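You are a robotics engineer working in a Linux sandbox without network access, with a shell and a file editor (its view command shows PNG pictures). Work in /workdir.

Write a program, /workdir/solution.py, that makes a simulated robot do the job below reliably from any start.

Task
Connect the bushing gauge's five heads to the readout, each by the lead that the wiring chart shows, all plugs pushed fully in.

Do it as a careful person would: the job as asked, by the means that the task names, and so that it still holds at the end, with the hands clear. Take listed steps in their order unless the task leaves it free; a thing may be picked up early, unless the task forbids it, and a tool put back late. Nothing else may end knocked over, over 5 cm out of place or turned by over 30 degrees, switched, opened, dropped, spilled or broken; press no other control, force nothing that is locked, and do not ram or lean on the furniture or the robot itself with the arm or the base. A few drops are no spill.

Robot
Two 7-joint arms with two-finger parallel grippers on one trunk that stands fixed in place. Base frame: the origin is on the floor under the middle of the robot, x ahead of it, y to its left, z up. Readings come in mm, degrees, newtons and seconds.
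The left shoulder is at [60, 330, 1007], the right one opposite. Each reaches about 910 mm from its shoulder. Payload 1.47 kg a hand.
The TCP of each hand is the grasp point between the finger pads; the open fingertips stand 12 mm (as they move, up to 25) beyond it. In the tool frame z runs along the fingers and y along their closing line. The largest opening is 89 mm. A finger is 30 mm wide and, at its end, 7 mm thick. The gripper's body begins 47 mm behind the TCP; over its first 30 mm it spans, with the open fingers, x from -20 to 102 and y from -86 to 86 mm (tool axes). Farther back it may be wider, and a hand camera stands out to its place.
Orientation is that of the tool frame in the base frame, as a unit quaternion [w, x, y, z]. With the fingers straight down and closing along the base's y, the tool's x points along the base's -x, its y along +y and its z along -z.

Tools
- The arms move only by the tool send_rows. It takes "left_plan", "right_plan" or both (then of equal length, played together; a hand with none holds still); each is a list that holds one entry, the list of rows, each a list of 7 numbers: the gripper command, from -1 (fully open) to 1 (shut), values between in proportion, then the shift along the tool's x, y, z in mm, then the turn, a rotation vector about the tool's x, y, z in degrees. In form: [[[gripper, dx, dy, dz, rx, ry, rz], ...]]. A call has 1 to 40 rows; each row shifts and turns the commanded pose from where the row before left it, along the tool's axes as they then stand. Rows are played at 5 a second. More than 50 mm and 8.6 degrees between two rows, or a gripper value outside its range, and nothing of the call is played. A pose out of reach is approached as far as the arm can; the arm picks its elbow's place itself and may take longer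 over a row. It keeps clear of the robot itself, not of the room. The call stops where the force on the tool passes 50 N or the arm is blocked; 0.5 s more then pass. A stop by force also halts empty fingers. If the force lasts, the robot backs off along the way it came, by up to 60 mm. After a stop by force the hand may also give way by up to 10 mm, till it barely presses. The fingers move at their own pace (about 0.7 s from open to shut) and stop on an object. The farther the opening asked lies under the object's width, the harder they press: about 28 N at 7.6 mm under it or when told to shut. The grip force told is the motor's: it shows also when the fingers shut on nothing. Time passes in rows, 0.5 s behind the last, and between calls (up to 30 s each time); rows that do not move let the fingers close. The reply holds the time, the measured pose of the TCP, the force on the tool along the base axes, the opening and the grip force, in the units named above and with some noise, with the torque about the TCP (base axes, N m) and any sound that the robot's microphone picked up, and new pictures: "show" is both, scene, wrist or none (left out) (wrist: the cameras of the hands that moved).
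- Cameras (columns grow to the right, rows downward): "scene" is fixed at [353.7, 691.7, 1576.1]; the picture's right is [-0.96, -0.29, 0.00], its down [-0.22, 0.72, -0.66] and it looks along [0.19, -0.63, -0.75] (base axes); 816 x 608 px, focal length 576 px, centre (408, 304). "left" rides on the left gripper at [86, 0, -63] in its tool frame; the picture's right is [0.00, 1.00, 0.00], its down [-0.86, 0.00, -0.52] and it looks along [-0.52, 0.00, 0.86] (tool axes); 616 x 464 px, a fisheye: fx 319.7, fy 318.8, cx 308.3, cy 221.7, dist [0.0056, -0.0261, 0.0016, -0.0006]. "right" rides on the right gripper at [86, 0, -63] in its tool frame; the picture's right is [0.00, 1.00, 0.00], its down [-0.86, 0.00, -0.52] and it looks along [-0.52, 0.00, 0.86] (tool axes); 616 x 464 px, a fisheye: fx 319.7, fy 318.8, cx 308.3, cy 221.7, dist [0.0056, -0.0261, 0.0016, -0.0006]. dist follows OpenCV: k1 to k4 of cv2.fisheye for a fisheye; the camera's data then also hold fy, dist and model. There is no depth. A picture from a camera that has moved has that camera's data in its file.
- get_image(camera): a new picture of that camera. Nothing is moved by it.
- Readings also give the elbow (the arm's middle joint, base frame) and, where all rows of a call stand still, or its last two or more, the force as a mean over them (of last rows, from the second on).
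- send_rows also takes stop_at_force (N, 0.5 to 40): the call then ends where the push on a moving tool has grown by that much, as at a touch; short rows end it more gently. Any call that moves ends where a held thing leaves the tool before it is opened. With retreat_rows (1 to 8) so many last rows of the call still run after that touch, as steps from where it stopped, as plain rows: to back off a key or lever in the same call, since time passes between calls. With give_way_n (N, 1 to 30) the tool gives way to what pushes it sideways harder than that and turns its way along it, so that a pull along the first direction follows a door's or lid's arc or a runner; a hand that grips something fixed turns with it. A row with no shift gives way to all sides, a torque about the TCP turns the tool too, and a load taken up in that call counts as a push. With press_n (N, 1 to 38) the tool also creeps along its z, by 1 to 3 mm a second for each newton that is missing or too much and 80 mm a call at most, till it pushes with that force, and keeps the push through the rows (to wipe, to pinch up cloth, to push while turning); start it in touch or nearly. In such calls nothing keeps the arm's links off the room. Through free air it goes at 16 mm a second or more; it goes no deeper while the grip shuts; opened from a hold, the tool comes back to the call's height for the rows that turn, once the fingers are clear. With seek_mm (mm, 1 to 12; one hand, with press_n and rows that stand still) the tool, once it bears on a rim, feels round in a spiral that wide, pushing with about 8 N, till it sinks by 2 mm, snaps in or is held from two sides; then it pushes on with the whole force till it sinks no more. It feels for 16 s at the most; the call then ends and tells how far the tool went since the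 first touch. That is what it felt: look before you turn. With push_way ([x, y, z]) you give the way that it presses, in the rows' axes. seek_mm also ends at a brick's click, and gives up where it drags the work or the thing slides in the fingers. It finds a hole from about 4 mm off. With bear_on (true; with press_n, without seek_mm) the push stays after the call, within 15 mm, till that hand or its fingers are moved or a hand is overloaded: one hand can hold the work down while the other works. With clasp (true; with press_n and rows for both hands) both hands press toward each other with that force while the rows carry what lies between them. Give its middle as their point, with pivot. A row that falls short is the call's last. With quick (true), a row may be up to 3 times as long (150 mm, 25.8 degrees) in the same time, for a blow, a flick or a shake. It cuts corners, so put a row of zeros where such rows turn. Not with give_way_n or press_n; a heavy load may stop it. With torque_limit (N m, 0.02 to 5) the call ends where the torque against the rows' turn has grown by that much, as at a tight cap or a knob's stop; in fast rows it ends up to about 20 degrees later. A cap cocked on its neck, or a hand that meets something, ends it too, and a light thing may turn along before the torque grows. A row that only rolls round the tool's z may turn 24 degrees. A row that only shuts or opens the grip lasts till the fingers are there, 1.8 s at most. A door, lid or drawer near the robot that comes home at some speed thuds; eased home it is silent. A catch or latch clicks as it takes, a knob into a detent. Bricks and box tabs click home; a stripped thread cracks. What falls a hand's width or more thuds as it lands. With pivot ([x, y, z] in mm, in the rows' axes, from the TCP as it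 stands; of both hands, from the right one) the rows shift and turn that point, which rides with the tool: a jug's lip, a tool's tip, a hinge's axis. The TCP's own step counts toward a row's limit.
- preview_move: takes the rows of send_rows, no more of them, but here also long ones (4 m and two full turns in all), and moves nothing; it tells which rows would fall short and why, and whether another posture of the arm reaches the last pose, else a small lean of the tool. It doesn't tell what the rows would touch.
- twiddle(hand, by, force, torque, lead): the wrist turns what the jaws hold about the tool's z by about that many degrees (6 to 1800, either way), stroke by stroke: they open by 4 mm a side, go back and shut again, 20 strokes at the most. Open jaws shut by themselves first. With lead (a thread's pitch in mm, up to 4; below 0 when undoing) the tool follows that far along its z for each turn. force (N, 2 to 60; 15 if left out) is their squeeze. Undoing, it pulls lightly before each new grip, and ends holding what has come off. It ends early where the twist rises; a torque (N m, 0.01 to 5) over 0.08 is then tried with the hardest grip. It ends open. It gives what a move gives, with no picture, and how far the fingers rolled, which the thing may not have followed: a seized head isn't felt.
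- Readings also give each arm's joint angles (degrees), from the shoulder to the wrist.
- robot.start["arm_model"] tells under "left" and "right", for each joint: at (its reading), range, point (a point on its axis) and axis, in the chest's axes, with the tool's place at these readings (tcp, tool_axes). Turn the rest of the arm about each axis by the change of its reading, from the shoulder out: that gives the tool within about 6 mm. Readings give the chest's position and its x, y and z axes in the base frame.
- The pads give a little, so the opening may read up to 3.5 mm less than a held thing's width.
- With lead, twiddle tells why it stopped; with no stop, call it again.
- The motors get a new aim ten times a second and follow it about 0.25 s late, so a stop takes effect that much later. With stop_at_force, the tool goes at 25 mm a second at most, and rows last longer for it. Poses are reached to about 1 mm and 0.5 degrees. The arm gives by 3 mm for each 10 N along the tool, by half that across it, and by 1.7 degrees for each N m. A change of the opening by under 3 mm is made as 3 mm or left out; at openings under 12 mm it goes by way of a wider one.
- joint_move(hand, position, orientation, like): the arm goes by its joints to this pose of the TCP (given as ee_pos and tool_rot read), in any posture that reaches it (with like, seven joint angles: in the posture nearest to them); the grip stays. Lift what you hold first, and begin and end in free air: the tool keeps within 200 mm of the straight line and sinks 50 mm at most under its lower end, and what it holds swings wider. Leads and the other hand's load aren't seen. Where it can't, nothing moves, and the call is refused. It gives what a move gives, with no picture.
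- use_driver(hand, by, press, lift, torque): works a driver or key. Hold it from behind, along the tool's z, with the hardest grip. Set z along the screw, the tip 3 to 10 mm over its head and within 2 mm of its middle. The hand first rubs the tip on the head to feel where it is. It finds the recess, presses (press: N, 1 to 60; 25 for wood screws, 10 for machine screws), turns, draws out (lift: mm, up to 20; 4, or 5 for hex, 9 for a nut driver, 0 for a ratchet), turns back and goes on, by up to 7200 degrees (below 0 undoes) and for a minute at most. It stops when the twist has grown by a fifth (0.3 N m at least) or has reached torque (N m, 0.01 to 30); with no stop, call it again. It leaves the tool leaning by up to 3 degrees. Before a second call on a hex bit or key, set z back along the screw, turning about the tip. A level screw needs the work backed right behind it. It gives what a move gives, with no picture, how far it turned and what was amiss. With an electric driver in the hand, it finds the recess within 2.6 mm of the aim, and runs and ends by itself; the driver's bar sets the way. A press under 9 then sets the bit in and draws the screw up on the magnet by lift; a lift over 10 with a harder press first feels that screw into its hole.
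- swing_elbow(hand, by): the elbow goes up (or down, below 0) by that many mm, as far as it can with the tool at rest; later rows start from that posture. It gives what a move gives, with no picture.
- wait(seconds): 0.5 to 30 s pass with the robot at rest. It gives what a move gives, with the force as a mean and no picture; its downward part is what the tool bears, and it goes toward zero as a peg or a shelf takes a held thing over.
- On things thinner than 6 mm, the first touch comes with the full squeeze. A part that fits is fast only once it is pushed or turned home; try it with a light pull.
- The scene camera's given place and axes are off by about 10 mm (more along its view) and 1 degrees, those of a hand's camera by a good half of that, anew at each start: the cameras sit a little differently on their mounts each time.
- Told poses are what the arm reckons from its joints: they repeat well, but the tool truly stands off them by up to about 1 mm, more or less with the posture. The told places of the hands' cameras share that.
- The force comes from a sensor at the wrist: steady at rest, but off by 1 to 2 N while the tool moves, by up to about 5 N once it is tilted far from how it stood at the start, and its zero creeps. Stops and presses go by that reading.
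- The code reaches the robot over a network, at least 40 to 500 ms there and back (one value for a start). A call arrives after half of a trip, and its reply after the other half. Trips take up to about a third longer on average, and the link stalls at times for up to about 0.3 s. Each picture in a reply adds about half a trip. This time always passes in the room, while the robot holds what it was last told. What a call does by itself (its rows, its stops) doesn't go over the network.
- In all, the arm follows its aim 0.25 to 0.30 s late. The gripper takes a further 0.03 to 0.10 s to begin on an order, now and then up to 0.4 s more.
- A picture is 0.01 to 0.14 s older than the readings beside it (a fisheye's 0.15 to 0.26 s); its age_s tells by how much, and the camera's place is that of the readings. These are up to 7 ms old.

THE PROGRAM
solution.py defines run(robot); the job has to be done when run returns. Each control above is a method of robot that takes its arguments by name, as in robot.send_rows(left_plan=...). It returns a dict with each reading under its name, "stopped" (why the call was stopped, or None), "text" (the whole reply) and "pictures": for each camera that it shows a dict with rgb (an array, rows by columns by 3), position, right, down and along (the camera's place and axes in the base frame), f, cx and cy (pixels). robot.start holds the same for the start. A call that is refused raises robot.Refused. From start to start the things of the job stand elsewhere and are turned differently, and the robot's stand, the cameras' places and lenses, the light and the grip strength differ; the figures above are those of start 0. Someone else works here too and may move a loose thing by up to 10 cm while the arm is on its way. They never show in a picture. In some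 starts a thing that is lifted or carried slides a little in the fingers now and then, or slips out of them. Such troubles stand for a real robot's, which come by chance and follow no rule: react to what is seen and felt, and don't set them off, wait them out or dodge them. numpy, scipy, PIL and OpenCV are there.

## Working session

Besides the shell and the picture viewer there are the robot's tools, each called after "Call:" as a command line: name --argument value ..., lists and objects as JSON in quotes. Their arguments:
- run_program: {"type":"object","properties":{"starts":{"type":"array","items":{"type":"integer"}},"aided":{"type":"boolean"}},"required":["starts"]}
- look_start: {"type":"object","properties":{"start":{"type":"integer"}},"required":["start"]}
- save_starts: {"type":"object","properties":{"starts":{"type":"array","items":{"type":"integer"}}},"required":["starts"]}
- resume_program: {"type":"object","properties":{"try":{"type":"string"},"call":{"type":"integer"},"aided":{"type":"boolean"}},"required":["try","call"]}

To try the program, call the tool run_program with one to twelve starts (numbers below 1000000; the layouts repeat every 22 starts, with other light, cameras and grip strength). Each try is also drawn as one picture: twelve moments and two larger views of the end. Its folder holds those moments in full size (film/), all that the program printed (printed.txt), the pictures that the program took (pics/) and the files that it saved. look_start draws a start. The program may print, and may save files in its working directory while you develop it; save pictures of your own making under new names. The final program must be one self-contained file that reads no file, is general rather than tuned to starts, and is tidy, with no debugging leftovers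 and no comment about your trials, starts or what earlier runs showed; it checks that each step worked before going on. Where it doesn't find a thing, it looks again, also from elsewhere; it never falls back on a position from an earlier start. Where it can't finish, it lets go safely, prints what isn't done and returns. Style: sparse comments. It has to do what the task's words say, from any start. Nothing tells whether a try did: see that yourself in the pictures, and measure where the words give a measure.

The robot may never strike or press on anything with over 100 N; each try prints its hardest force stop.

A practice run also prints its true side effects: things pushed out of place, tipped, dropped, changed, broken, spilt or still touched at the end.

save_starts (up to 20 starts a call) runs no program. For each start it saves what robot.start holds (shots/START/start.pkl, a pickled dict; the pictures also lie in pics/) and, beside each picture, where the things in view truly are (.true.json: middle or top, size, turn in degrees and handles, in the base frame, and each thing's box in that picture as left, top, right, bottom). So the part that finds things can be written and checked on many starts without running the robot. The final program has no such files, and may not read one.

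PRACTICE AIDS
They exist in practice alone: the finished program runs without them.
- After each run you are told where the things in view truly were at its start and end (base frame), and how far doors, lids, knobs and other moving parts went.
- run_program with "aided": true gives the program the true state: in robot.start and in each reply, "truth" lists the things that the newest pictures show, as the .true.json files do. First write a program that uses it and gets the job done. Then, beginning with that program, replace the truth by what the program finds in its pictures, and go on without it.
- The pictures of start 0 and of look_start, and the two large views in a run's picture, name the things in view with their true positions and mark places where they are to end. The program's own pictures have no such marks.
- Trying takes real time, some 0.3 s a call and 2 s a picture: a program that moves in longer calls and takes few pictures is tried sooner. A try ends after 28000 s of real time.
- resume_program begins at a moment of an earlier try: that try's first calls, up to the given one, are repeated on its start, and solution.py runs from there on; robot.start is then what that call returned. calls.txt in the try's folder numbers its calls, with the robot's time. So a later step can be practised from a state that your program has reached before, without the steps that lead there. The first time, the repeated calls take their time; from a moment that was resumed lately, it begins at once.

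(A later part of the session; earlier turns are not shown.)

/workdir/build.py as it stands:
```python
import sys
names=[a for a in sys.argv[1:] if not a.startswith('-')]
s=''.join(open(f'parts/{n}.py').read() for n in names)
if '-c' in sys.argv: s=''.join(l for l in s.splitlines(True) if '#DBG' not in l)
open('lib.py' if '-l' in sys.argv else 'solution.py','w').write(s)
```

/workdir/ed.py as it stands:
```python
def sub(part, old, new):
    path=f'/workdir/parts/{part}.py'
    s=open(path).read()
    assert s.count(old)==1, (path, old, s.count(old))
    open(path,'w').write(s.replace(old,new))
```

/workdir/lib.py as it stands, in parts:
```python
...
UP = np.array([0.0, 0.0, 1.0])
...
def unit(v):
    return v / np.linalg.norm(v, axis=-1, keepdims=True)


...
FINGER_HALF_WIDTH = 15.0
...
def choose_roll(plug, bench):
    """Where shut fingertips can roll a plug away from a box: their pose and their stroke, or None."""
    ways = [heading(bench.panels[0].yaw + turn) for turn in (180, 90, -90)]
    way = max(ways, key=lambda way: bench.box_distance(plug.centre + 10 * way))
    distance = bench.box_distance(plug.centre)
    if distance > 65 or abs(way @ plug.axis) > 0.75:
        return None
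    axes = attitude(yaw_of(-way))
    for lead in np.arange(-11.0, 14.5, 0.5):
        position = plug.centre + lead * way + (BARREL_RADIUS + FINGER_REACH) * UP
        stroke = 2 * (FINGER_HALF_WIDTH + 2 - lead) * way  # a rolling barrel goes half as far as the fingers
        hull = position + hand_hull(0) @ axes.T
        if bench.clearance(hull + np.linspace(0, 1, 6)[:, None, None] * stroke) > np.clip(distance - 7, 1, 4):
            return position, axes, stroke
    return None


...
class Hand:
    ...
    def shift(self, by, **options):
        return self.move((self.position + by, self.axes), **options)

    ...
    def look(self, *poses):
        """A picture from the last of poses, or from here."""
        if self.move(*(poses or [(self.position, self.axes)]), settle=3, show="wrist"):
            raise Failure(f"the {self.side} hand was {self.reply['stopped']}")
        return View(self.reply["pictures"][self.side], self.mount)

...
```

```bash
cd /workdir && cat parts/p5.py
```

```text
# ---------------------------------------------------------------- one box and its hand

def first_success(action, choices):
    """Try action on each of choices until it works."""
    for choice in choices[:-1]:
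        with contextlib.suppress(Failure):
            return action(choice)
        dbg('   FAILED', action, choice)  #DBG
    return action(choices[-1])


class Station:
    """A hand and the box whose sockets it serves."""

    # camera places: out from the box, outward along it, up; then yaw and pitch
    CALIBRATION_VIEWS = ((170, 0, 65, 0, 45), (190, 70, 100, 0, 22), (140, 0, 170, 0, 0),
                         (145, -130, 100, 42, 22), (115, -115, 150, 70, 0))
    OVERVIEWS = ((220, 70, 260), (150, 220, 240), (170, -80, 240), (90, 0, 240))
    CARRY_HEIGHT = 85.0
    TRIES = 9

    def __init__(self, hand, name):
        self.hand, self.name = hand, name
        self.panel = self.words = self.bench = None
        self.sockets = {}  # by the lead's colour
        self.loose = {}  # the plugs last seen on the bench, by colour
        self.tries = dict.fromkeys(COLOURS, 0)
        self.fumbles = dict.fromkeys(COLOURS, 0)  # failed pick-ups in a row
        self.misses = []  # places where a pinch of a cord has failed
        self.held = None  # the middle of the held plug, in tool axes
        self.taken = None  # the grasp by which that plug was taken

    def point(self, out, outward, up):
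        return self.panel.point(out, -self.hand.outward * outward, up)

    def outwardness(self, point):
        return (self.panel.centre - point) @ self.panel.right * self.hand.outward

    def home(self, colour):
        """A plug as it stands when it is fully in this colour's socket."""
        socket = self.panel.sockets[self.sockets[colour]]
        return Plug(colour, socket - BARREL_HALF * self.panel.inward, self.panel.yaw)

    def pending(self):
        return [colour for colour in self.sockets if (self.name, colour) not in self.bench.seated]

    def to_do(self):
        return [colour for colour in self.pending() if self.tries[colour] < self.TRIES]

    # ------------------------------------------------------------ measuring

    def locate(self, eye, accept):
        """Find the box from eye, measure its sockets and the camera's mount, and read its labels."""
        hand = self.hand
        hand.rise(BENCH_HEIGHT + 160)
        view = hand.look(hand.camera_at(np.array(eye, float), 0, 29))
        self.panel = next(filter(accept, find_panels(view)), None)
        if self.panel is None:
            raise Failure(f"the {self.name} was not found")
        pictures = [hand.look(hand.camera_at(self.point(*place), self.panel.yaw + hand.outward * yaw, pitch)).picture
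                    for *place, yaw, pitch in self.CALIBRATION_VIEWS]
        self.panel, hand.mount = fit_panel(pictures, self.panel)
        self.words = read_labels(View(pictures[0], hand.mount), self.panel)

    def stand_at(self, place):
        hand = self.hand
        position, axes = hand.camera_at(self.point(*place), self.panel.yaw + 10 * hand.outward)
        if np.linalg.norm(hand.position - position) > 5:
            hand.reset_at(position, axes)

    def stand_by(self):
        self.stand_at(self.OVERVIEWS[0])

    def overview(self, place, **options):
        self.stand_at(place)
        middle = self.point(90, place[1], 0)
        return Plan(self.hand.look(), self.bench, middle, self.panel.yaw, 720, 320, 1.0, **options)

    def feel_bench(self, place):
        """Touch the bench where it is bare, to learn its height as this arm reckons it."""
        hand, bench = self.hand, self.bench
        plan = self.overview(place)
        room = plan.room(plan.others(None) > 0.5)
        cost = np.linalg.norm(plan.points - self.point(120, 120, 0), axis=2) + 20 * (35 - room).clip(0)
        cost[bench.ahead_of_boxes(plan.points) < 80] = np.inf
        spot = plan.points[np.unravel_index(cost.argmin(), cost.shape)]
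        grasp = Grasp(Plug(None, spot, self.panel.yaw + 90 * hand.outward), offset=0)
        hand.grip = hand.command_for(WIDE)
        hand.go(grasp.pose(100), grasp.pose(25))
        hand.move(grasp.pose(9), step=5, stop_at_force=5)
        touched = hand.touch(-16 * UP)
        height = hand.position[2] - FINGER_REACH
        hand.shift(60 * UP, step=15)
        dbg('   bench', round(bench.height, 1), round(height, 1), spot.round())  #DBG
        if not touched or abs(height - bench.height) > 5:
            raise Failure("the bench was not felt where it was seen")
        bench.height = height
        self.panel = Panel([*self.panel.centre[:2], height + SOCKET_HEIGHT], self.panel.yaw)

    # ------------------------------------------------------------ finding

    def own_plug(self, plan, colour):
        """This side's plug of a lead, if the plan shows it."""
        plugs = plan.plugs(colour)[:2]
        if len(plugs) == 1 and all(plug.colour != colour for plug in self.bench.seated.values()):
            points_inward = plugs[0].axis @ self.panel.right * self.hand.outward > 0
            if points_inward and self.outwardness(plugs[0].centre) < -125:
                return None
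        return max(plugs, key=lambda plug: self.outwardness(plug.centre), default=None)

    def survey(self):
        """Find this side's loose plugs, from further places if some are not seen at once."""
        self.loose = {}
        for place in self.OVERVIEWS:
            missing = [colour for colour in self.to_do() if colour not in self.loose]
            if not missing:
                break
            with contextlib.suppress(Failure):
                plan = self.overview(place)
                plugs = (self.own_plug(plan, colour) for colour in missing)
                self.loose.update({plug.colour: plug for plug in plugs if plug})
        self.stand_by()

    def study(self, plug):
        """Look down on a plug; returns it as it lies now, and the plan of its surroundings."""
        hand, bench = self.hand, self.bench
        for _ in range(3):
            ahead = bench.ahead_of_boxes(plug.centre)
            yaw = hand.outward * np.clip(hand.outward * hand.reachable_yaw(plug.yaw), 70, 130)
            eye = plug.centre - self.panel.inward * (np.clip(ahead, 45, 190) - ahead) - 35 * heading(yaw) + 205 * UP
            plan = Plan(hand.look(hand.camera_at(eye, yaw)), bench, plug.centre, 0, 300, 300, 0.8)
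            found = min(plan.plugs(plug.colour), key=lambda p: np.linalg.norm(p.centre - plug.centre), default=None)
            if found is None:
                break
            if np.linalg.norm(found.centre - plug.centre) < 30:
                return found, plan
            plug = found
        raise Failure(f"the {plug.colour} plug is not where it was seen")

    def close_up(self, view, plug):
        """The plug as a picture from close by shows it: unchanged if it is hidden, None if it is gone."""
        plan = Plan(view, self.bench, plug.centre, plug.yaw, 120, 140, 0.5)
        barrel = plug.outline(view.position, plan.rays, BARREL_RADIUS, -BARREL_HALF, BARREL_HALF) > 0
        if (plan.seen & (plan.others(plug.colour) < 0.5))[barrel].mean() < 0.6:
            dbg('    close hidden')  #DBG
            return plug
        found = plan.refit(plug, blurs=(4.0, 2.0, 0.8))
        dbg('    close', found and (np.round(plug.local(found.centre), 1), round(wrap(found.yaw - plug.yaw), 1), round(found.misfit, 2)))  #DBG
        return found

    def vanishing_point(self, colour):
        """Where the cord of a lead whose plug is not seen passes out of sight."""
        plan = self.overview(self.OVERVIEWS[0], level=CORD_THICKNESS / 2)
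        cord = ndimage.binary_opening(plan.shares[colour] > 0.5, disc(1))
        if not cord.any():
            raise Failure(f"the {colour} lead is not in sight")
        points = plan.points[cord]
        hidden = plan.room(~plan.seen)[cord] < 6
        return points[np.argmax(self.outwardness(points) + 250 * hidden)]

    # ------------------------------------------------------------ picking up

    def grip(self, grasp):
        """Lower the open fingers and shut them. Returns how far short of the grasp they stopped."""
        hand = self.hand
        if hand.move(grasp.pose(6), step=5, stop_at_force=5):
            raise Failure("the fingers met something on their way down")
        short = 0.0
        if hand.move(grasp.pose(0 if grasp.raised == grasp.tips > 0 else -4), step=0.8, stop_at_force=3):
            short = float((grasp.position - hand.position) @ grasp.axes[:, 2])
            if short > 6:
                raise Failure("the fingers landed on something")
            # the lower of two leaning fingers lifts as they shut, so the hand follows it down
            hand.shift((1.5 if abs(grasp.lean) > 12 else -0.5) * grasp.axes[:, 2], settle=0)
        hand.open_to(0)
        dbg('    grip short', round(short, 1), hand.read('opening'), hand.read('force'))  #DBG
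        self.held = hand.axes.T @ (grasp.plug.centre - hand.position) * [1, 0, 1]
        return short

    def holds_barrel(self):
        return 11.5 < self.hand.read("opening") < 14.5

    def carried_to(self, centre, axes):
        """The pose that brings the middle of the held plug to centre."""
        return centre - axes @ self.held, axes

    def held_at(self, height=None):
        centre = self.hand.position + self.hand.axes @ self.held
        return centre if height is None else np.array([*centre[:2], self.bench.height + height])

    def pick_up(self, grasp, clutter):
        """Take a lying plug in a firm, level grip."""
        hand, plug = self.hand, grasp.plug
        hand.grip = hand.command_for(grasp.opening)
        seen = self.close_up(hand.look(grasp.pose(100), grasp.pose(40)), plug)
        if not seen or np.linalg.norm(seen.centre - plug.centre) > 7 or abs(wrap(seen.yaw - plug.yaw)) > 12:
            raise Failure(f"the {plug.colour} plug has moved")
        along, _ = plug.local(seen.centre)
        grasp = grasp.on(Plug(plug.colour, seen.centre - 0.5 * along * plug.axis, seen.yaw))
        hand.go(grasp.pose(22))
        short = self.grip(grasp)
        if not 4 < hand.read("opening") < 22:
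            raise Failure(f"the fingers missed the {plug.colour} plug")
        if grasp.firm and short < 2 and abs(along) < 3 and self.holds_barrel():
            self.taken = grasp
            return
        spot = clear_spot(clutter, grasp.plug, self.bench, 90 * hand.outward)
        if abs(grasp.lean) > 17:
            hand.shift(-16 * unit(grasp.axes[:, 2] * [1, 1, 0]) + 2.5 * UP, step=4)
        self.regrip(spot)

    def lay_down(self, grasp, height):
        """Carry the held plug at that height to the place of a grasp, set it down and open the fingers."""
        hand, spot = self.hand, grasp.plug.centre
        over = np.array([*spot[:2], self.bench.height + height])
        hand.go(self.carried_to(self.held_at(height), hand.axes), self.carried_to(over, hand.axes),
                self.carried_to(over, grasp.axes), self.carried_to(spot + 8 * UP, grasp.axes), step=12)
        hand.touch(-14 * UP, force=2.5)
        hand.shift(0.6 * UP, settle=0)
        hand.open_to(WIDE)

    def regrip(self, spot):
        """Lay the held plug on a clear spot and take it again, deep between upright fingers."""
        dbg('   regrip at', spot.centre.round(1), round(spot.yaw))  #DBG
        self.lay_down(Grasp(spot), 26)
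        along, _ = spot.local((self.close_up(self.hand.look(), spot) or spot).centre)
        grasp = Grasp(Plug(spot.colour, spot.centre + along * spot.axis, spot.yaw))
        if self.grip(grasp) > 2 or not self.holds_barrel():
            raise Failure(f"the grip on the {spot.colour} plug is not firm")
        self.taken = grasp

    def roll(self, position, axes, stroke):
        """Roll a plug under the shut fingertips."""
        hand = self.hand
        dbg('   roll', position.round(), stroke.round())  #DBG
        hand.grip = hand.command_for(0)
        hand.go((position + 100 * UP, hand.axes), (position + 100 * UP, axes), (position + 72 * UP, axes))
        if not hand.move((position + 6 * UP, axes), step=5, stop_at_force=5) and hand.touch(-11 * UP):
            hand.shift(-0.7 * UP)
            hand.shift(stroke, step=2.5, stop_at_force=8)
        hand.shift(100 * UP, step=15)

    def tug(self, colour, end):
        """Draw a lead's loose end into the open by its cord."""
        hand, bench = self.hand, self.bench
        ahead = bench.ahead_of_boxes(end)
        eye = end - self.panel.inward * (np.clip(ahead + 60, 140, 230) - ahead) + 220 * UP
        hand.rise(bench.height + 150)
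        view = hand.look(hand.camera_at(eye, self.panel.yaw))
        plan = Plan(view, bench, end, 0, 400, 400, 0.8, level=CORD_THICKNESS / 2)
        grasp, way = choose_pinch(plan, colour, end, bench, self.misses)
        pull = -45 * way
        pull -= self.panel.inward * np.clip(130 - bench.ahead_of_boxes(grasp.plug.centre + pull), -90, 90)
        dbg('   tug', colour, end.round(), grasp.plug.centre.round(), round(grasp.plug.yaw), pull.round())  #DBG
        hand.grip = hand.command_for(grasp.opening)
        hand.go(grasp.pose(110), grasp.pose(22))
        self.grip(grasp)
        if not 2 < hand.read("opening") < 11:
            self.misses.append(grasp.plug.centre)
            raise Failure(f"the fingers missed the {colour} cord")
        for step in (14 * UP, pull, -8 * UP):
            hand.shift(step, step=5, stop_at_force=6)
        self.let_go()

    def let_go(self):
        """Set down whatever the hand holds, and back away."""
        hand, taken, self.taken = self.hand, self.taken, None
        if taken and hand.read("opening") > 4 and self.held_at()[2] > self.bench.height + 20:
            with contextlib.suppress(Failure):
                self.lay_down(taken, self.CARRY_HEIGHT)
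        if hand.read("opening") < NARROW - 2:
            hand.open_to(NARROW)
        hand.shift(-50 * hand.axes[:, 2], step=15)

    # ------------------------------------------------------------ plugging in

    def before(self, home, short, up=0.0):
        """The pose that holds the plug that far short of home."""
        return self.carried_to(home.centre - short * home.axis + up * UP, attitude(home.yaw))

    def short_of(self, home):
        return float((home.centre - self.held_at()) @ home.axis)

    def plug_in(self, home):
        hand, pin = self.hand, PIN_END - BARREL_HALF
        hand.go(self.carried_to(self.held_at(self.CARRY_HEIGHT), hand.axes),
                self.before(home, pin + 25, self.CARRY_HEIGHT - SOCKET_HEIGHT),
                self.before(home, pin + 14, 12), step=20)
        hand.go(self.before(home, pin + 7), step=10, settle=2)
        hand.look()  #DBG
        dbg('    standoff', self.held.round(1))  #DBG
        if not self.holds_barrel():
            raise Failure(f"the {home.colour} plug has slid in the fingers")
        hand.move(self.before(home, -4), step=0.8, stop_at_force=4)
        if not self.push_home(home):
            hand.shift(-22 * home.axis, step=3)
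            raise Failure(f"the {home.colour} plug did not snap in")
        self.taken = None
        self.bench.seated[self.name, home.colour] = home
        hand.open_to(WIDE)
        hand.shift(60 * UP, step=15)

    def push_home(self, home):
        """Push the held plug, whose pin is at the socket, ever harder. Returns whether it snapped in."""
        hand, first = self.hand, self.short_of(home)
        dbg('    first touch', round(first, 1), (hand.position - self.before(home, 0)[0])[1:].round(1))  #DBG
        for force in (12, 22, 30):
            hand.touch((10 + force / 2.6) * home.axis, force=force, step=1.0)
            dbg('    push', force, round(first - self.short_of(home), 1), (hand.position - self.before(home, 0)[0])[1:].round(1), hand.read('force'), hand.heard_snap())  #DBG
            if not hand.heard_snap() and force == 12 and first > 5 and first - self.short_of(home) < 1.5:
                hand.send(hand.still(3), press_n=12, seek_mm=5, push_way=[-1, 0, 0])
                dbg('    seek', round(first - self.short_of(home), 1), (hand.position - self.before(home, 0)[0])[1:].round(1), hand.heard_snap(), str(hand.reply['stopped'])[:80])  #DBG
                if not hand.heard_snap() and first - self.short_of(home) < 2:
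                    return False
            if hand.heard_snap():
                return True
        return False

    def connect(self, colour):
        """Plug in this side's end of a lead, or else make it easier to get at."""
        self.tries[colour] += 1
        dbg('==', self.name, colour, self.hand.reply['t'], 'try', self.tries[colour], 'missing', set(self.to_do()) - set(self.loose))  #DBG
        if colour not in self.loose:
            return self.tug(colour, self.vanishing_point(colour))
        plug = self.loose[colour]
        for _ in range(6 if self.fumbles[colour] < 2 else 0):
            plug, plan = self.study(plug)
            clutter = Clutter(plan, plug)
            grasp, roll = choose_grasp(clutter, plug, self.bench), choose_roll(plug, self.bench)
            if grasp:
                self.fumbles[colour] += 1
                self.pick_up(grasp, clutter)
                self.fumbles[colour] = 0
                return self.plug_in(self.home(colour))
            if not roll:
                break
            self.roll(*roll)
        self.fumbles[colour] = 0
        return self.tug(colour, plug.centre)

    # ------------------------------------------------------------ checking

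    def gaps(self):
        """How far each plug that is seen at its socket stands out of it."""
        gaps = {}
        for outward in (0, 50, -50):
            missing = [colour for colour in self.sockets if colour not in self.pending() and colour not in gaps]
            if not missing:
                break
            self.stand_at((70, outward, 225))
            plan = Plan(self.hand.look(), self.bench, self.point(55, 0, 0), self.panel.yaw, 260, 110, 0.6,
                        level=SOCKET_HEIGHT)
            for colour in missing:
                home = self.home(colour)
                plug = plan.fit(lambda x: Plug(colour, home.centre - x[0] * home.axis + x[1] * self.panel.right,
                                               home.yaw), [1, 0], blurs=(4.0, 2.0, 0.8))
                dbg('    inspect', colour, plug and (np.round(home.local(plug.centre), 1), round(plug.misfit, 2)))  #DBG
                if plug and abs(home.local(plug.centre)[1]) < 4 and -12 < home.local(plug.centre)[0] < 4:
                    gaps[colour] = -home.local(plug.centre)[0]
        return gaps

    def push_again(self, colour, gap):
        """Take hold of a plug that stands out of its socket, and push it in."""
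        hand, home = self.hand, self.home(colour)
        dbg('   push again', colour, gap)  #DBG
        grasp = Grasp(Plug(colour, home.centre - gap * home.axis, home.yaw))
        hand.grip = hand.command_for(WIDE)
        hand.go(grasp.pose(80), grasp.pose(22))
        if not hand.move(grasp.pose(0), step=3, stop_at_force=4):
            hand.open_to(0)
            if self.holds_barrel():
                hand.touch(22 * home.axis, force=28, step=1.0)
            hand.open_to(WIDE)
        hand.shift(60 * UP, step=15)

    def verify(self):
        """Look at the sockets and push in what stands out. What is not fully in then counts as loose again."""
        gaps = self.gaps()
        proud = {colour: gap for colour, gap in gaps.items() if gap > 2}
        for colour, gap in proud.items():
            self.push_again(colour, gap)
        if proud:
            gaps = self.gaps()
        for colour in self.sockets:
            if gaps.get(colour, np.inf) > 3:
                self.bench.seated.pop((self.name, colour), None)
        self.stand_by()
```

```bash
cd /workdir && cat parts/p6.py parts/x2.py res.py check.py
```

```text
# ---------------------------------------------------------------- the job

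# camera places: out from the readout, to the right, up; then pitch
CHART_VIEWS = ((50, -120, 250, 45), (70, -160, 260, 45), (50, -70, 250, 45), (110, -140, 290, 43), (90, -200, 260, 45),
               (90, -20, 270, 45))
LEAD_SPAN = 550.0  # how far a loose end can lie from the bend in front of the seated end


def harm(first, later):
    """How much plugging in one end, (station, colour), would hinder the later pick-up of another."""
    station, home = first[0], first[0].home(first[1])
    centre = later[0].loose[later[1]].centre
    ahead = station.bench.ahead_of_boxes(centre)
    near_box, near_edge = ahead < 60, ahead > Bench.FRONT - 60
    cramped = station.bench.box_distance(centre) < 40
    if first[1] == later[1]:
        drag = np.linalg.norm(home.centre - 75 * home.axis - centre) - LEAD_SPAN
        return (0.015 + 0.03 * near_box) * max(drag, 0) + near_edge * (0.5 + 0.005 * max(-drag, 0))
    beside = station.outwardness(centre) - station.outwardness(home.centre)
    if ahead < 90 and abs(beside) < 50:
        return 8.0 if near_box else 2.0
    if later[0] is not station:
        return 0.0
    crosses = station.outwardness(home.centre) > station.outwardness(station.home(later[1]).centre)
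    return 0.2 * crosses + 1.0 * (beside < 45) + 0.15 * (near_box or near_edge) + 2.0 * cramped


def next_end(stations):
    """The (station, colour) that begins the order of work with the least harm."""
    ends = [(station, colour) for station in stations for colour in station.to_do()]
    rounds = [station.tries[colour] // 3 for station, colour in ends]
    ends = [end for end, turn in zip(ends, rounds) if turn == min(rounds)]
    unseen = [(station, colour) for station, colour in ends if colour not in station.loose]
    if unseen:
        return unseen[0]
    harms = np.array([[harm(first, later) for later in ends] for first in ends])
    best = {(): (0.0, None)}
    for count in range(1, len(ends) + 1):
        for group in itertools.combinations(range(len(ends)), count):
            rests = ((k, [other for other in group if other != k]) for k in group)
            best[group] = min((harms[k, rest].sum() + best[tuple(rest)][0], k) for k, rest in rests)
    dbg('   order harm', round(best[tuple(range(len(ends)))][0], 2), [(s.name[0], c, s.loose[c].centre[:2].round().tolist(), round(s.loose[c].yaw)) for s, c in ends])  #DBG
    return ends[best[tuple(range(len(ends)))][1]]


def read_wiring(gauge, readout):
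    """Read the chart from several places, until two readings agree."""
    hand, readings = readout.hand, []
    hand.rise(BENCH_HEIGHT + 260)
    for *place, pitch in CHART_VIEWS:
        view = hand.look(hand.camera_at(readout.panel.point(*place), readout.panel.yaw, pitch))
        with contextlib.suppress(Failure):
            readings.append(read_chart(view, gauge.words, readout.words))
            if readings.count(readings[-1]) == 2:
                return readings[-1]
    raise Failure("the wiring chart could not be read")


def prepare(gauge, readout):
    """Measure both boxes and the bench, and read which socket each lead belongs in."""
    left, right = gauge.hand, readout.hand

    right.park()
    left.park()
    first_success(lambda eye: gauge.locate(eye, lambda panel: panel.centre[1] > 50),
                  [(370, 200, 930), (400, 280, 920), (400, 120, 920)])
    left.park()
    eyes = [gauge.panel.point(*place) for place in ((260, 310, 140), (210, 360, 130), (220, 270, 120))]
    first_success(lambda eye: readout.locate(eye, lambda panel: gauge.outwardness(panel.centre) < -240), eyes)
    wiring, seated = read_wiring(gauge, readout), {}
    for side, station in ((1, readout), (0, gauge)):
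        station.bench = Bench([gauge.panel, readout.panel], station.panel.centre[2] - SOCKET_HEIGHT, seated)
        station.sockets = {colour: sockets[side] for colour, sockets in wiring.items()}
        first_success(station.feel_bench, station.OVERVIEWS)
        station.stand_by()


def connect_all(stations):
    while any(station.to_do() for station in stations):
        for station in stations:
            station.survey()
        station, colour = next_end(stations)
        try:
            station.connect(colour)
        except Failure as failure:
            dbg('   FAILED', failure)  #DBG
            print(f"Trying again: {failure}.")
            station.let_go()
        station.stand_by()


def run(robot):
    stations = [Station(Hand(robot, "left"), "gauge"), Station(Hand(robot, "right"), "readout")]
    try:
        prepare(*stations)
        for _ in range(3):
            connect_all(stations)
            for station in stations:
                station.verify()
            if not any(station.to_do() for station in stations):
                break
    except Failure as failure:
        dbg('   STOPPED', failure)  #DBG
        print(f"Stopped: {failure}.")
    for station in stations:
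        with contextlib.suppress(Failure):
            station.let_go()
            station.hand.park()
    undone = [f"the {colour} lead at the {station.name}" for station in stations
              for colour in (station.pending() if station.sockets else COLOURS)]
    print(f"Not plugged in: {', '.join(undone)}." if undone else "All five leads are connected.")

def prepare(gauge, readout):
    seated={}
    for s,f,h,k in zip((gauge,readout),[[-2.62, 0.01, -12.51, -0.08, 0.02, -0.68, 689.07, 210.28, 780.38, -0.15], [4.14, 0.11, -11.43, 0.29, 0.18, -0.42, 688.9, -110.85, 779.85, -0.03]],[740.3, 740.3],([0,1,2,3,4],[1,3,0,4,2])):
        s.hand.mount=np.array(f[:6]); s.panel=Panel([f[6],f[7],h+SOCKET_HEIGHT],f[9]); s.sockets=dict(zip(['yellow','red','blue','white','green'],k))
    for s,h in zip((gauge,readout),[740.3, 740.3]):
        s.bench=Bench([gauge.panel,readout.panel],h,seated)
        for n,c in [('gauge', 'green'), ('gauge', 'white')]:
            if n==s.name: seated[n,c]=s.home(c)
        if ['r-blue']:
            for c in COLOURS:
                if s.name[0]+'-'+c not in ['r-blue']: s.tries[c]=99
"""res.py RUN TIME: writes parts/x2.py with the state at TIME, prints the call to resume from"""
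import sys,re,numpy as np
d,T=sys.argv[1],float(sys.argv[2])
log=open(d+'/log.txt').read()
fits=[[float(x) for x in m.split()] for m in re.findall(r'fit \[(.*?)\]',log,re.S)]
f=[[x for x in fits if x[7]>50][-1],[x for x in fits if x[7]<50][-1]]
H=[float(x) for x in re.findall(r'   bench \S+ (\S+)',log)][-2:][::-1]
seated=[];cur=None
for l in log.splitlines():
    if l.startswith('=='):
        w=l.split()
        if float(w[3])>=T-0.01: break
        cur=(w[1],w[2])
    if re.match(r'    (push|seek) .*True',l): seated.append(cur)
open('parts/x2.py','w').write(f'''
def prepare(gauge, readout):
    seated={{}}
    for s,f,h,k in zip((gauge,readout),{f},{H},([0,1,2,3,4],[1,3,0,4,2])):
        s.hand.mount=np.array(f[:6]); s.panel=Panel([f[6],f[7],h+SOCKET_HEIGHT],f[9]); s.sockets=dict(zip(['yellow','red','blue','white','green'],k))
    for s,h in zip((gauge,readout),{H}):
        s.bench=Bench([gauge.panel,readout.panel],h,seated)
        for n,c in {seated}:
            if n==s.name: seated[n,c]=s.home(c)
        if {sys.argv[3:]}:
            for c in COLOURS:
                if s.name[0]+'-'+c not in {sys.argv[3:]}: s.tries[c]=99
''')
print(max(int(l.split()[0]) for l in open(d+'/calls.txt') if float(l.split()[1])<=T+0.06), seated)
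import sys,glob,re
args=[a for a in sys.argv[1:] if not a.startswith('-')]
for d in args:
    print('#####',d)
    out=[]
    for l in open(d+'/log.txt'):
        if re.match(r'      (mv|grip|jm|[a-z]+ \[)',l): continue
        l=l.rstrip().replace('np.float64','').replace('np.float32','').replace('array','')
        if '-v' in sys.argv: print(l[:420]); continue
        if l.startswith('=='):
            w=l.split(); out.append('\n'+w[1][0]+'-'+w[2]+' '+w[3]+('' if l.endswith('set()') else ' MISSING '+l.split('missing')[1]))
        elif l.startswith('   grasp'):
            m=re.search(r'\[(.*?)\] (\S+) cost (\S+) off (\S+) lean (\S+) (\S+) (\S+)',l); p=[round(float(x)) for x in m[1].split()]
            out.append(f' ({p[0]},{p[1]},{m[2]})'+(f' c{m[3]} o{m[4]} l{m[5]} r{m[7]}' if float(m[3])>0.3 else ''))
        elif l.startswith('    grip short'):
            w=l.split()
            if abs(float(w[2]))>1 or not 12<float(w[3])<13.5: out.append(f' short{w[2]}/w{w[3]}')
        elif l.startswith('    push'):
            w=l.split()
            if w[1]=='30' : out.append(' push30 '+w[2]+w[-1])
        elif l.startswith('    first'): out.append(' ft'+l.split()[2])
        elif l.startswith('    inspect'):
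            m=re.search(r'\[\s*(\S+?)\s*,',l); out.append(('\n' if not out[-1].startswith(' i:') else '')+' i:'+l.split()[1][0]+(m[1] if m else 'None')); out[-1]=out[-1].replace('\n','') 
        elif l.startswith('   regrip'): out.append(' regrip')
        elif l.startswith('   roll'): out.append(' ROLL')
        elif re.match(r'\s*(FAILED|STOPPED|tug|seek|push again|close hidden|close None|JOINT)',l): out.append(' ['+l.strip()[:110]+']')
    print(''.join(out).strip())
```

```bash
cd /workdir && ls runs/021_start39 runs/021_start39/pics | head -80; python check.py -v runs/021_start39 | head -80; ls shots
```

```text
runs/021_start39:
calls.txt
film
film.png
log.txt
pics
printed.txt
solution.py

runs/021_start39/pics:
101_right.json
101_right.png
102_right.json
102_right.png
103_right.json
103_right.png
112_right.json
112_right.png
121_right.json
121_right.png
129_right.json
129_right.png
137_right.json
137_right.png
146_right.json
146_right.png
155_right.json
155_right.png
160_right.json
160_right.png
162_right.json
162_right.png
170_right.json
170_right.png
178_right.json
178_right.png
186_right.json
186_right.png
194_right.json
194_right.png
202_right.json
202_right.png
210_right.json
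210_right.png
216_right.json
216_right.png
217_right.json
217_right.png
225_right.json
225_right.png
233_right.json
233_right.png
240_right.json
240_right.png
248_right.json
248_right.png
256_right.json
256_right.png
264_right.json
264_right.png
270_right.json
270_right.png
271_right.json
271_right.png
278_right.json
278_right.png
280_right.json
280_right.png
291_right.json
291_right.png
299_right.json
299_right.png
308_left.json
308_left.png
312_right.json
312_right.png
##### runs/021_start39
   order harm 0.0 [('r', 'blue', [678.0, -166.0], 276)]
== readout blue 198.7 try 1 missing set()
   roll [ 671. -166.  778.] [-17.   0.   0.]
   roll [ 671. -166.  778.] [-17.   0.   0.]
   roll [ 672. -165.  778.] [-17.   0.   0.]
   roll [ 672. -165.  778.] [-17.   0.   0.]
   roll [ 672. -164.  778.] [-17.   0.   0.]
   roll [ 671. -163.  778.] [-17.   0.   0.]
   FAILED the blue cord cannot be pinched
   order harm 0.0 [('r', 'blue', [678.0, -162.0], 278)]
== readout blue 342.5 try 2 missing set()
   roll [ 671. -162.  778.] [-17.   0.   0.]
   roll [ 671. -162.  778.] [-17.   0.   0.]
   roll [ 671. -159.  778.] [-17.   0.   0.]
   roll [ 671. -159.  778.] [-17.   0.   0.]
   roll [ 671. -159.  778.] [-17.   0.   0.]
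   roll [ 671. -157.  778.] [-17.   0.   0.]
   FAILED the blue cord cannot be pinched
   order harm 0.0 [('r', 'blue', [679.0, -157.0], 278)]
== readout blue 485.2 try 3 missing set()
   roll [ 671. -157.  778.] [-17.   0.   0.]
   roll [ 671. -156.  778.] [-17.   0.   0.]
   roll [ 670. -155.  778.] [-17.   0.   0.]
   roll [ 669. -153.  778.] [-17.   0.   0.]
   roll [ 670. -152.  778.] [-19.   0.   0.]
   roll [ 670. -150.  778.] [-21.   0.   0.]
   FAILED the blue cord cannot be pinched
   order harm 0.0 [('r', 'blue', [674.0, -149.0], 280)]
== readout blue 627.5 try 4 missing set()
   roll [ 669. -149.  778.] [-23.   0.   0.]
   grasp [ 663.9 -147.7  746.8] 281 cost 2.9 off -8.0 lean 22.5 18.0 0.0
    close (([-0.4, -0.5]), (0.1), 0.06)
    grip short -1.1 12.9 [-1.9 -0.6  3. ]
   regrip at [ 609.4 -158.1  746.8] 281
    close (([2.5, 1.5]), (-8.5), 0.05)
    grip short 0.0 12.9 [-0.7 -0.3  0. ]
    standoff [-7.8 -0.  18.5]
    first touch 6.9 [-0.4 -0.6]
    push 12 3.7 [-0.2 -0.6] [-2.  -0.1 -0.7] False
    push 22 8.2 [-0.2 -0.7] [-2.7 -0.4 -0.7] True
    inspect white (([0.6, 0.1]), 0.03)
    inspect green (([0.2, 0.2]), 0.04)
    inspect blue (([ 0.4, -0.5]), 0.04)

0
1
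10
11
12
13
14
15
16
17
18
19
2
20
21
3
4
5
6
7
8
9
```

```bash
cd /workdir && cat mont.py; python mont.py v/a.png 2 1.5 runs/021_start39/pics/101_right.png runs/021_start39/pics/103_right.png runs/021_start39/pics/112_right.png runs/021_start39/pics/160_right.png; ls shots/17 shots/17/*; cat runs/021_start39/log.txt | head -60
```

```text
import sys, cv2, numpy as np
def mont(ims, cols, path, scale=1):
    h=max(i.shape[0] for i in ims); w=max(i.shape[1] for i in ims)
    rows=(len(ims)+cols-1)//cols
    o=np.zeros((rows*h,cols*w,3),np.uint8)
    for k,i in enumerate(ims):
        if i.ndim==2: i=np.dstack([i]*3)
        o[k//cols*h:k//cols*h+i.shape[0],k%cols*w:k%cols*w+i.shape[1]]=i
    if scale!=1: o=cv2.resize(o,None,fx=scale,fy=scale,interpolation=cv2.INTER_CUBIC if scale>1 else cv2.INTER_AREA)
    cv2.imwrite(path,o)
if __name__=='__main__':
    mont([cv2.imread(p) for p in sys.argv[4:]],int(sys.argv[2]),sys.argv[1],float(sys.argv[3]))
shots/17/start.pkl

shots/17:
pics
start.pkl

shots/17/pics:
000_left.json
000_left.png
000_left.true.json
000_right.json
000_right.png
000_right.true.json
000_scene.json
000_scene.png
000_scene.true.json
      mv r 198.7 [ 553.7 -195.8  977.8] [0. 0. 0.] [-0.3  0.1  0.1] 21.5 -135.9  
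      blue [([678.1, -165.8], np.float64(101.5), 0.14, 0.0), ([678.1, -166.2], np.float64(-83.7), 0.09, 1.55)]
      blue []
      blue []
   order harm 0.0 [('r', 'blue', [678.0, -166.0], 276)]
== readout blue 198.7 try 1 missing set()
      mv r 203.0 [ 648.7 -216.8  888.8] [-0.3 -0.1  0.4] [ 0.1 -0.2  0. ] 21.5 -68.1  
      blue [([679.8, -166.9], np.float64(100.9), 0.12, 0.16), ([679.4, -166.5], np.float64(-83.0), 0.03, 1.52)]
      red []
      red []
      green [([524.4, -187.0], np.float64(93.4), 0.37, 0.15), ([524.4, -194.1], np.float64(-94.4), 0.36, 0.39)]
      blue [([679.8, -166.9], np.float64(100.9), 0.12, 0.16), ([679.4, -166.5], np.float64(-83.0), 0.03, 1.52)]
      white [([579.7, -210.5], np.float64(108.2), 0.14, 0.0), ([579.5, -209.8], np.float64(-71.9), 0.03, 1.4)]
   roll [ 671. -166.  778.] [-17.   0.   0.]
      mv r 207.7 [ 670.9 -166.4  850.3] [ 0.6  0.  -0.3] [-0.1 -0.4 -0.2] 0.0 -141.2  
      mv r 211.5 [ 670.9 -166.4  784.3] [ 0.  -0.3 -0.3] [-0.2 -0.3  0. ] 0.0 -139.4  
      mv r 215.1 [ 670.9 -166.7  773. ] [0.5 0.2 4. ] [-0.2  0.2  0.1] 0.0 -139.3 stopped in row 14 (right hand): the force on the tool changed by as much as was asked; the 
      mv r 216.3 [ 671.4 -166.5  776.3] [0.2 0.  0.7] [ 0.  -0.2  1.6] 0.0 -139.3  
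      mv r 219.5 [ 654.6 -166.5  777. ] [ 0.4 -0.2  0.5] [-0.2 -0.3  0.1] 0.0 -137.9  
      mv r 222.7 [ 655.  -166.7  877.5] [-1.   0.  -1.4] [-0.4 -0.4  0. ] 0.0 -141.4  
      mv r 226.3 [ 649.3 -217.1  888.8] [0.7 0.2 0.6] [-0.2 -0.2 -0.2] 0.0 -69.3  
      blue [([680.0, -166.7], np.float64(102.5), 0.12, 0.18), ([679.3, -166.3], np.float64(-83.1), 0.03, 1.57)]
      red []
      blue [([680.0, -166.7], np.float64(102.5), 0.12, 0.18), ([679.3, -166.3], np.float64(-83.1), 0.03, 1.57)]
      white [([579.5, -210.7], np.float64(107.9), 0.14, 0.0), ([579.3, -209.9], np.float64(-71.8), 0.03, 1.36)]
   roll [ 671. -166.  778.] [-17.   0.   0.]
      mv r 230.8 [ 670.8 -166.2  850.3] [-0.5 -0.2 -0.5] [-0.7  0.   0. ] 0.0 -141.6  
      mv r 234.6 [ 670.8 -166.2  784.3] [-0.   0.3  0. ] [-0.4  0.1  0. ] 0.0 -140.0  
      mv r 238.0 [ 670.8 -165.9  773.3] [0.9 0.2 4.1] [-0.6  0.   0.3] 0.0 -139.9 stopped in row 14 (right hand): the force on the tool changed by as much as was asked; the 
      mv r 239.3 [ 671.7 -165.7  776.7] [-0.8 -0.4  0.5] [-0.5  0.1  2. ] 0.0 -139.8  
      mv r 241.7 [ 653.9 -166.1  777.2] [ 0.2  0.2 -0.8] [-0.5  0.5  0.2] 0.0 -138.4  
      mv r 244.2 [ 654.1 -165.9  876.4] [-0.4 -0.2  0. ] [-0.6 -0.1  0.2] 0.0 -141.9  
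      mv r 247.8 [ 649.2 -216.9  888.8] [ 0.2 -0.2 -0.3] [-0.3  0.   0.2] 0.0 -69.3  
      blue [([680.5, -165.6], np.float64(101.7), 0.11, 0.04), ([680.0, -165.2], np.float64(-84.0), 0.03, 1.56)]
      red []
      blue [([680.5, -165.6], np.float64(101.7), 0.11, 0.04), ([680.0, -165.2], np.float64(-84.0), 0.03, 1.56)]
      white [([579.8, -210.6], np.float64(108.0), 0.13, 0.0), ([579.6, -209.9], np.float64(-71.7), 0.03, 1.41)]
   roll [ 672. -165.  778.] [-17.   0.   0.]
      mv r 252.3 [ 671.5 -165.2  850.3] [-0.4  0.4 -0.4] [-0.9 -0.2 -0.7] 0.0 -142.3  
      mv r 256.2 [ 671.5 -165.2  784.3] [-0.2  1.   0.5] [-0.5 -0.1 -0.5] 0.0 -140.0  
      mv r 259.7 [ 671.3 -164.2  773.8] [0.9 0.  3.4] [-0.5  0.3  0.5] 0.0 -139.9 stopped in row 14 (right hand): the force on the tool changed by as much as was asked; the 
      mv r 260.9 [ 672.2 -164.2  776.5] [0.1 0.  0.6] [-0.4 -0.1  2.1] 0.0 -139.9  
      mv r 263.4 [ 655.3 -164.2  777.1] [-0.4 -0.  -0.4] [-0.9  0.  -0.2] 0.0 -138.1  
      mv r 265.8 [ 654.9 -164.2  876.7] [-0.3 -0.3 -0.6] [-0.3 -0.2 -0.5] 0.0 -141.6  
      mv r 269.4 [ 648.4 -215.9  888.8] [ 0.9 -0.2  0.4] [-0.5 -0.1 -0.3] 0.0 -68.6  
      blue [([680.5, -165.6], np.float64(101.5), 0.11, 0.01), ([680.2, -165.3], np.float64(-83.5), 0.03, 1.68)]
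      red []
      blue [([680.5, -165.6], np.float64(101.5), 0.11, 0.01), ([680.2, -165.3], np.float64(-83.5), 0.03, 1.68)]
      white [([580.0, -210.7], np.float64(107.5), 0.14, 0.0), ([579.8, -210.0], np.float64(-71.9), 0.03, 1.39)]
   roll [ 672. -165.  778.] [-17.   0.   0.]
      mv r 273.9 [ 671.7 -165.2  850.3] [-1.   0.  -0.2] [-1.1  0.1 -0.7] 0.0 -141.8  
      mv r 277.7 [ 671.7 -165.2  784.3] [0.5 0.1 0.4] [-0.7  0.  -0.7] 0.0 -140.2  
      mv r 281.2 [ 672.2 -165.1  773.7] [-0.1 -0.3  3.8] [ 0.  -0.6  0.5] 0.0 -140.0 stopped in row 13 (right hand): the force on the tool changed by as much as was asked; the 
      mv r 282.4 [ 672.1 -165.4  776.8] [0.3 0.3 0.6] [-0.4 -0.5  2.1] 0.0 -140.0  
      mv r 284.8 [ 655.4 -165.1  777.4] [ 0.1 -0.9 -0.5] [-0.1 -0.5  0.8] 0.0 -139.0  
      mv r 287.2 [ 655.5 -166.   876.9] [-0.6  0.   0.1] [-0.4  0.  -0.7] 0.0 -142.5  
      mv r 290.8 [ 648.9 -215.9  888.8] [-0.4  0.4 -0.1] [-0.3 -0.5 -0.2] 0.0 -69.3  
      blue [([680.6, -164.3], np.float64(101.8), 0.1, 0.01), ([680.2, -163.8], np.float64(-82.7), 0.03, 1.53)]
      red []
      blue [([680.6, -164.3], np.float64(101.8), 0.1, 0.01), ([680.2, -163.8], np.float64(-82.7), 0.03, 1.53)]
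```

View /workdir/v/a.png

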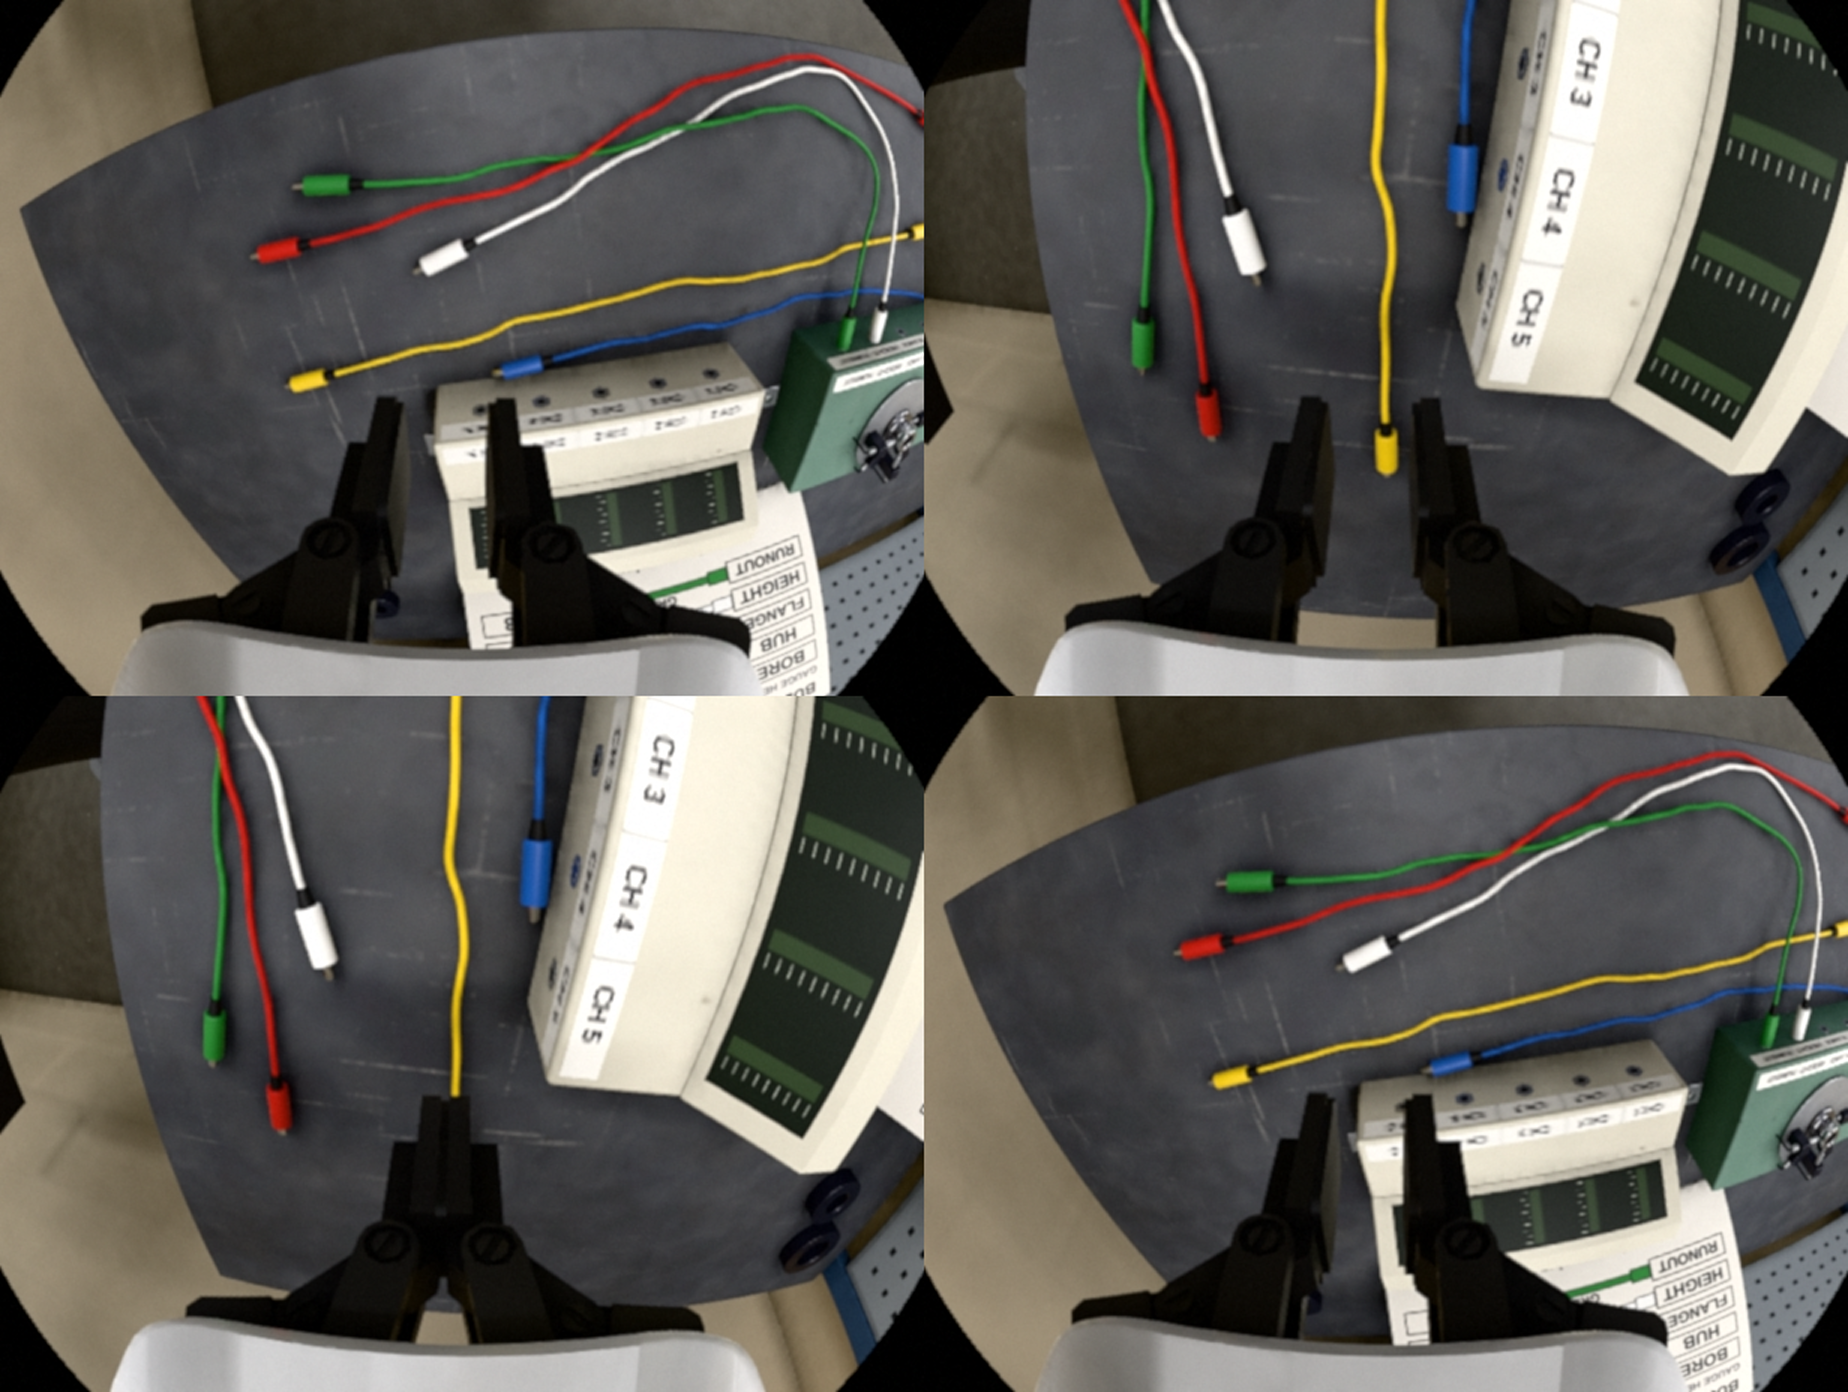

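```bash
cd /workdir && cp -r parts parts_v2 && python - <<'E'
from ed import sub
sub('p2b', '''        stroke = 2 * (FINGER_HALF_WIDTH + 2 - lead) * way  # a rolling barrel goes half as far as the fingers
''','''        stroke = 2 * (FINGER_HALF_WIDTH + 2 - lead) * way  # a rolling barrel goes half as far as the fingers
        stroke = stroke * 1.4 + 60 * unit(plug.axis - (plug.axis @ way) * way)
''')
sub('p5','''            hand.shift(-0.7 * UP)
            hand.shift(stroke, step=2.5, stop_at_force=8)
''','''            hand.shift(-1.5 * UP)
            for _ in range(3):
                hand.shift(stroke / 3, step=2.5, stop_at_force=8)
                hand.look()
''')
sub('p5','for _ in range(6 if','for _ in range(3 if')
sub('p5','TRIES = 9','TRIES = 1')
E
python build.py p1 p2 p2b p3 p4 p5 p6 x2
```

```text
(no output)
```

Call:
resume_program --try "020_start39" --call 75

```text
start 39: the program ran to its end; ended at 325 s after 51 calls; force stops 0; side effects: none; picture: runs/022_start39/film.png
truly, at the start (base frame, mm): yellow lead middle [633.0, -43.0, 743.0]; yellow plug middle [602.0, 250.0, 746.0], turned -176.0 degrees; yellow plug middle [666.0, -337.0, 746.0], turned 12.0 degrees; red lead middle [506.0, -34.0, 744.0]; red plug middle [492.0, 247.0, 746.0], turned -7.0 degrees; red plug middle [551.0, -316.0, 746.0], turned 177.0 degrees; blue lead middle [671.0, 129.0, 743.0]; blue plug middle [685.0, 423.0, 746.0], turned -1.0 degrees; blue plug middle [680.0, -165.0, 746.0], turned -173.0 degrees; white lead middle [563.0, 98.0, 744.0]; white plug middle [495.0, 369.0, 746.0], turned -155.0 degrees; white plug middle [567.0, -188.0, 746.0], turned 7.0 degrees; green lead middle [541.0, 24.0, 743.0]; green plug middle [557.0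, 315.0, 746.0], turned 171.0 degrees; green plug middle [516.0, -267.0, 746.0], turned 0.0 degrees
truly, at the end (base frame, mm): yellow lead middle [633.0, -43.0, 743.0]; yellow plug middle [602.0, 250.0, 746.0], turned -176.0 degrees; yellow plug middle [666.0, -337.0, 746.0], turned 12.0 degrees; red lead middle [500.0, -36.0, 744.0]; red plug middle [490.0, 249.0, 747.0], turned -16.0 degrees; red plug middle [553.0, -322.0, 747.0], turned 179.0 degrees; blue lead middle [674.0, 79.0, 743.0]; blue plug middle [683.0, 374.0, 747.0], turned 0.0 degrees; blue plug middle [676.0, -216.0, 747.0], turned -179.0 degrees; white lead middle [527.0, 44.0, 749.0]; white plug middle [675.0, 165.0, 780.0], turned -100.0 degrees; white plug middle [580.0, -208.0, 747.0], turned -163.0 degrees; green lead middle [533.0, -4.0, 750.0]; green plug middle [675.0, 120.0, 780.0], turned 88.0 degrees; green plug middle [515.0, -274.0, 747.0], turned 169.0 degrees; master bushing middle [778.0, 210.0, 831.0], turned -90.0 degrees
Trying again: the blue cord cannot be pinched.
Not plugged in: the yellow lead at the gauge, the red lead at the gauge, the blue lead at the gauge, the yellow lead at the readout, the red lead at the readout, the blue lead at the readout, the white lead at the readout, the green lead at the readout.
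```

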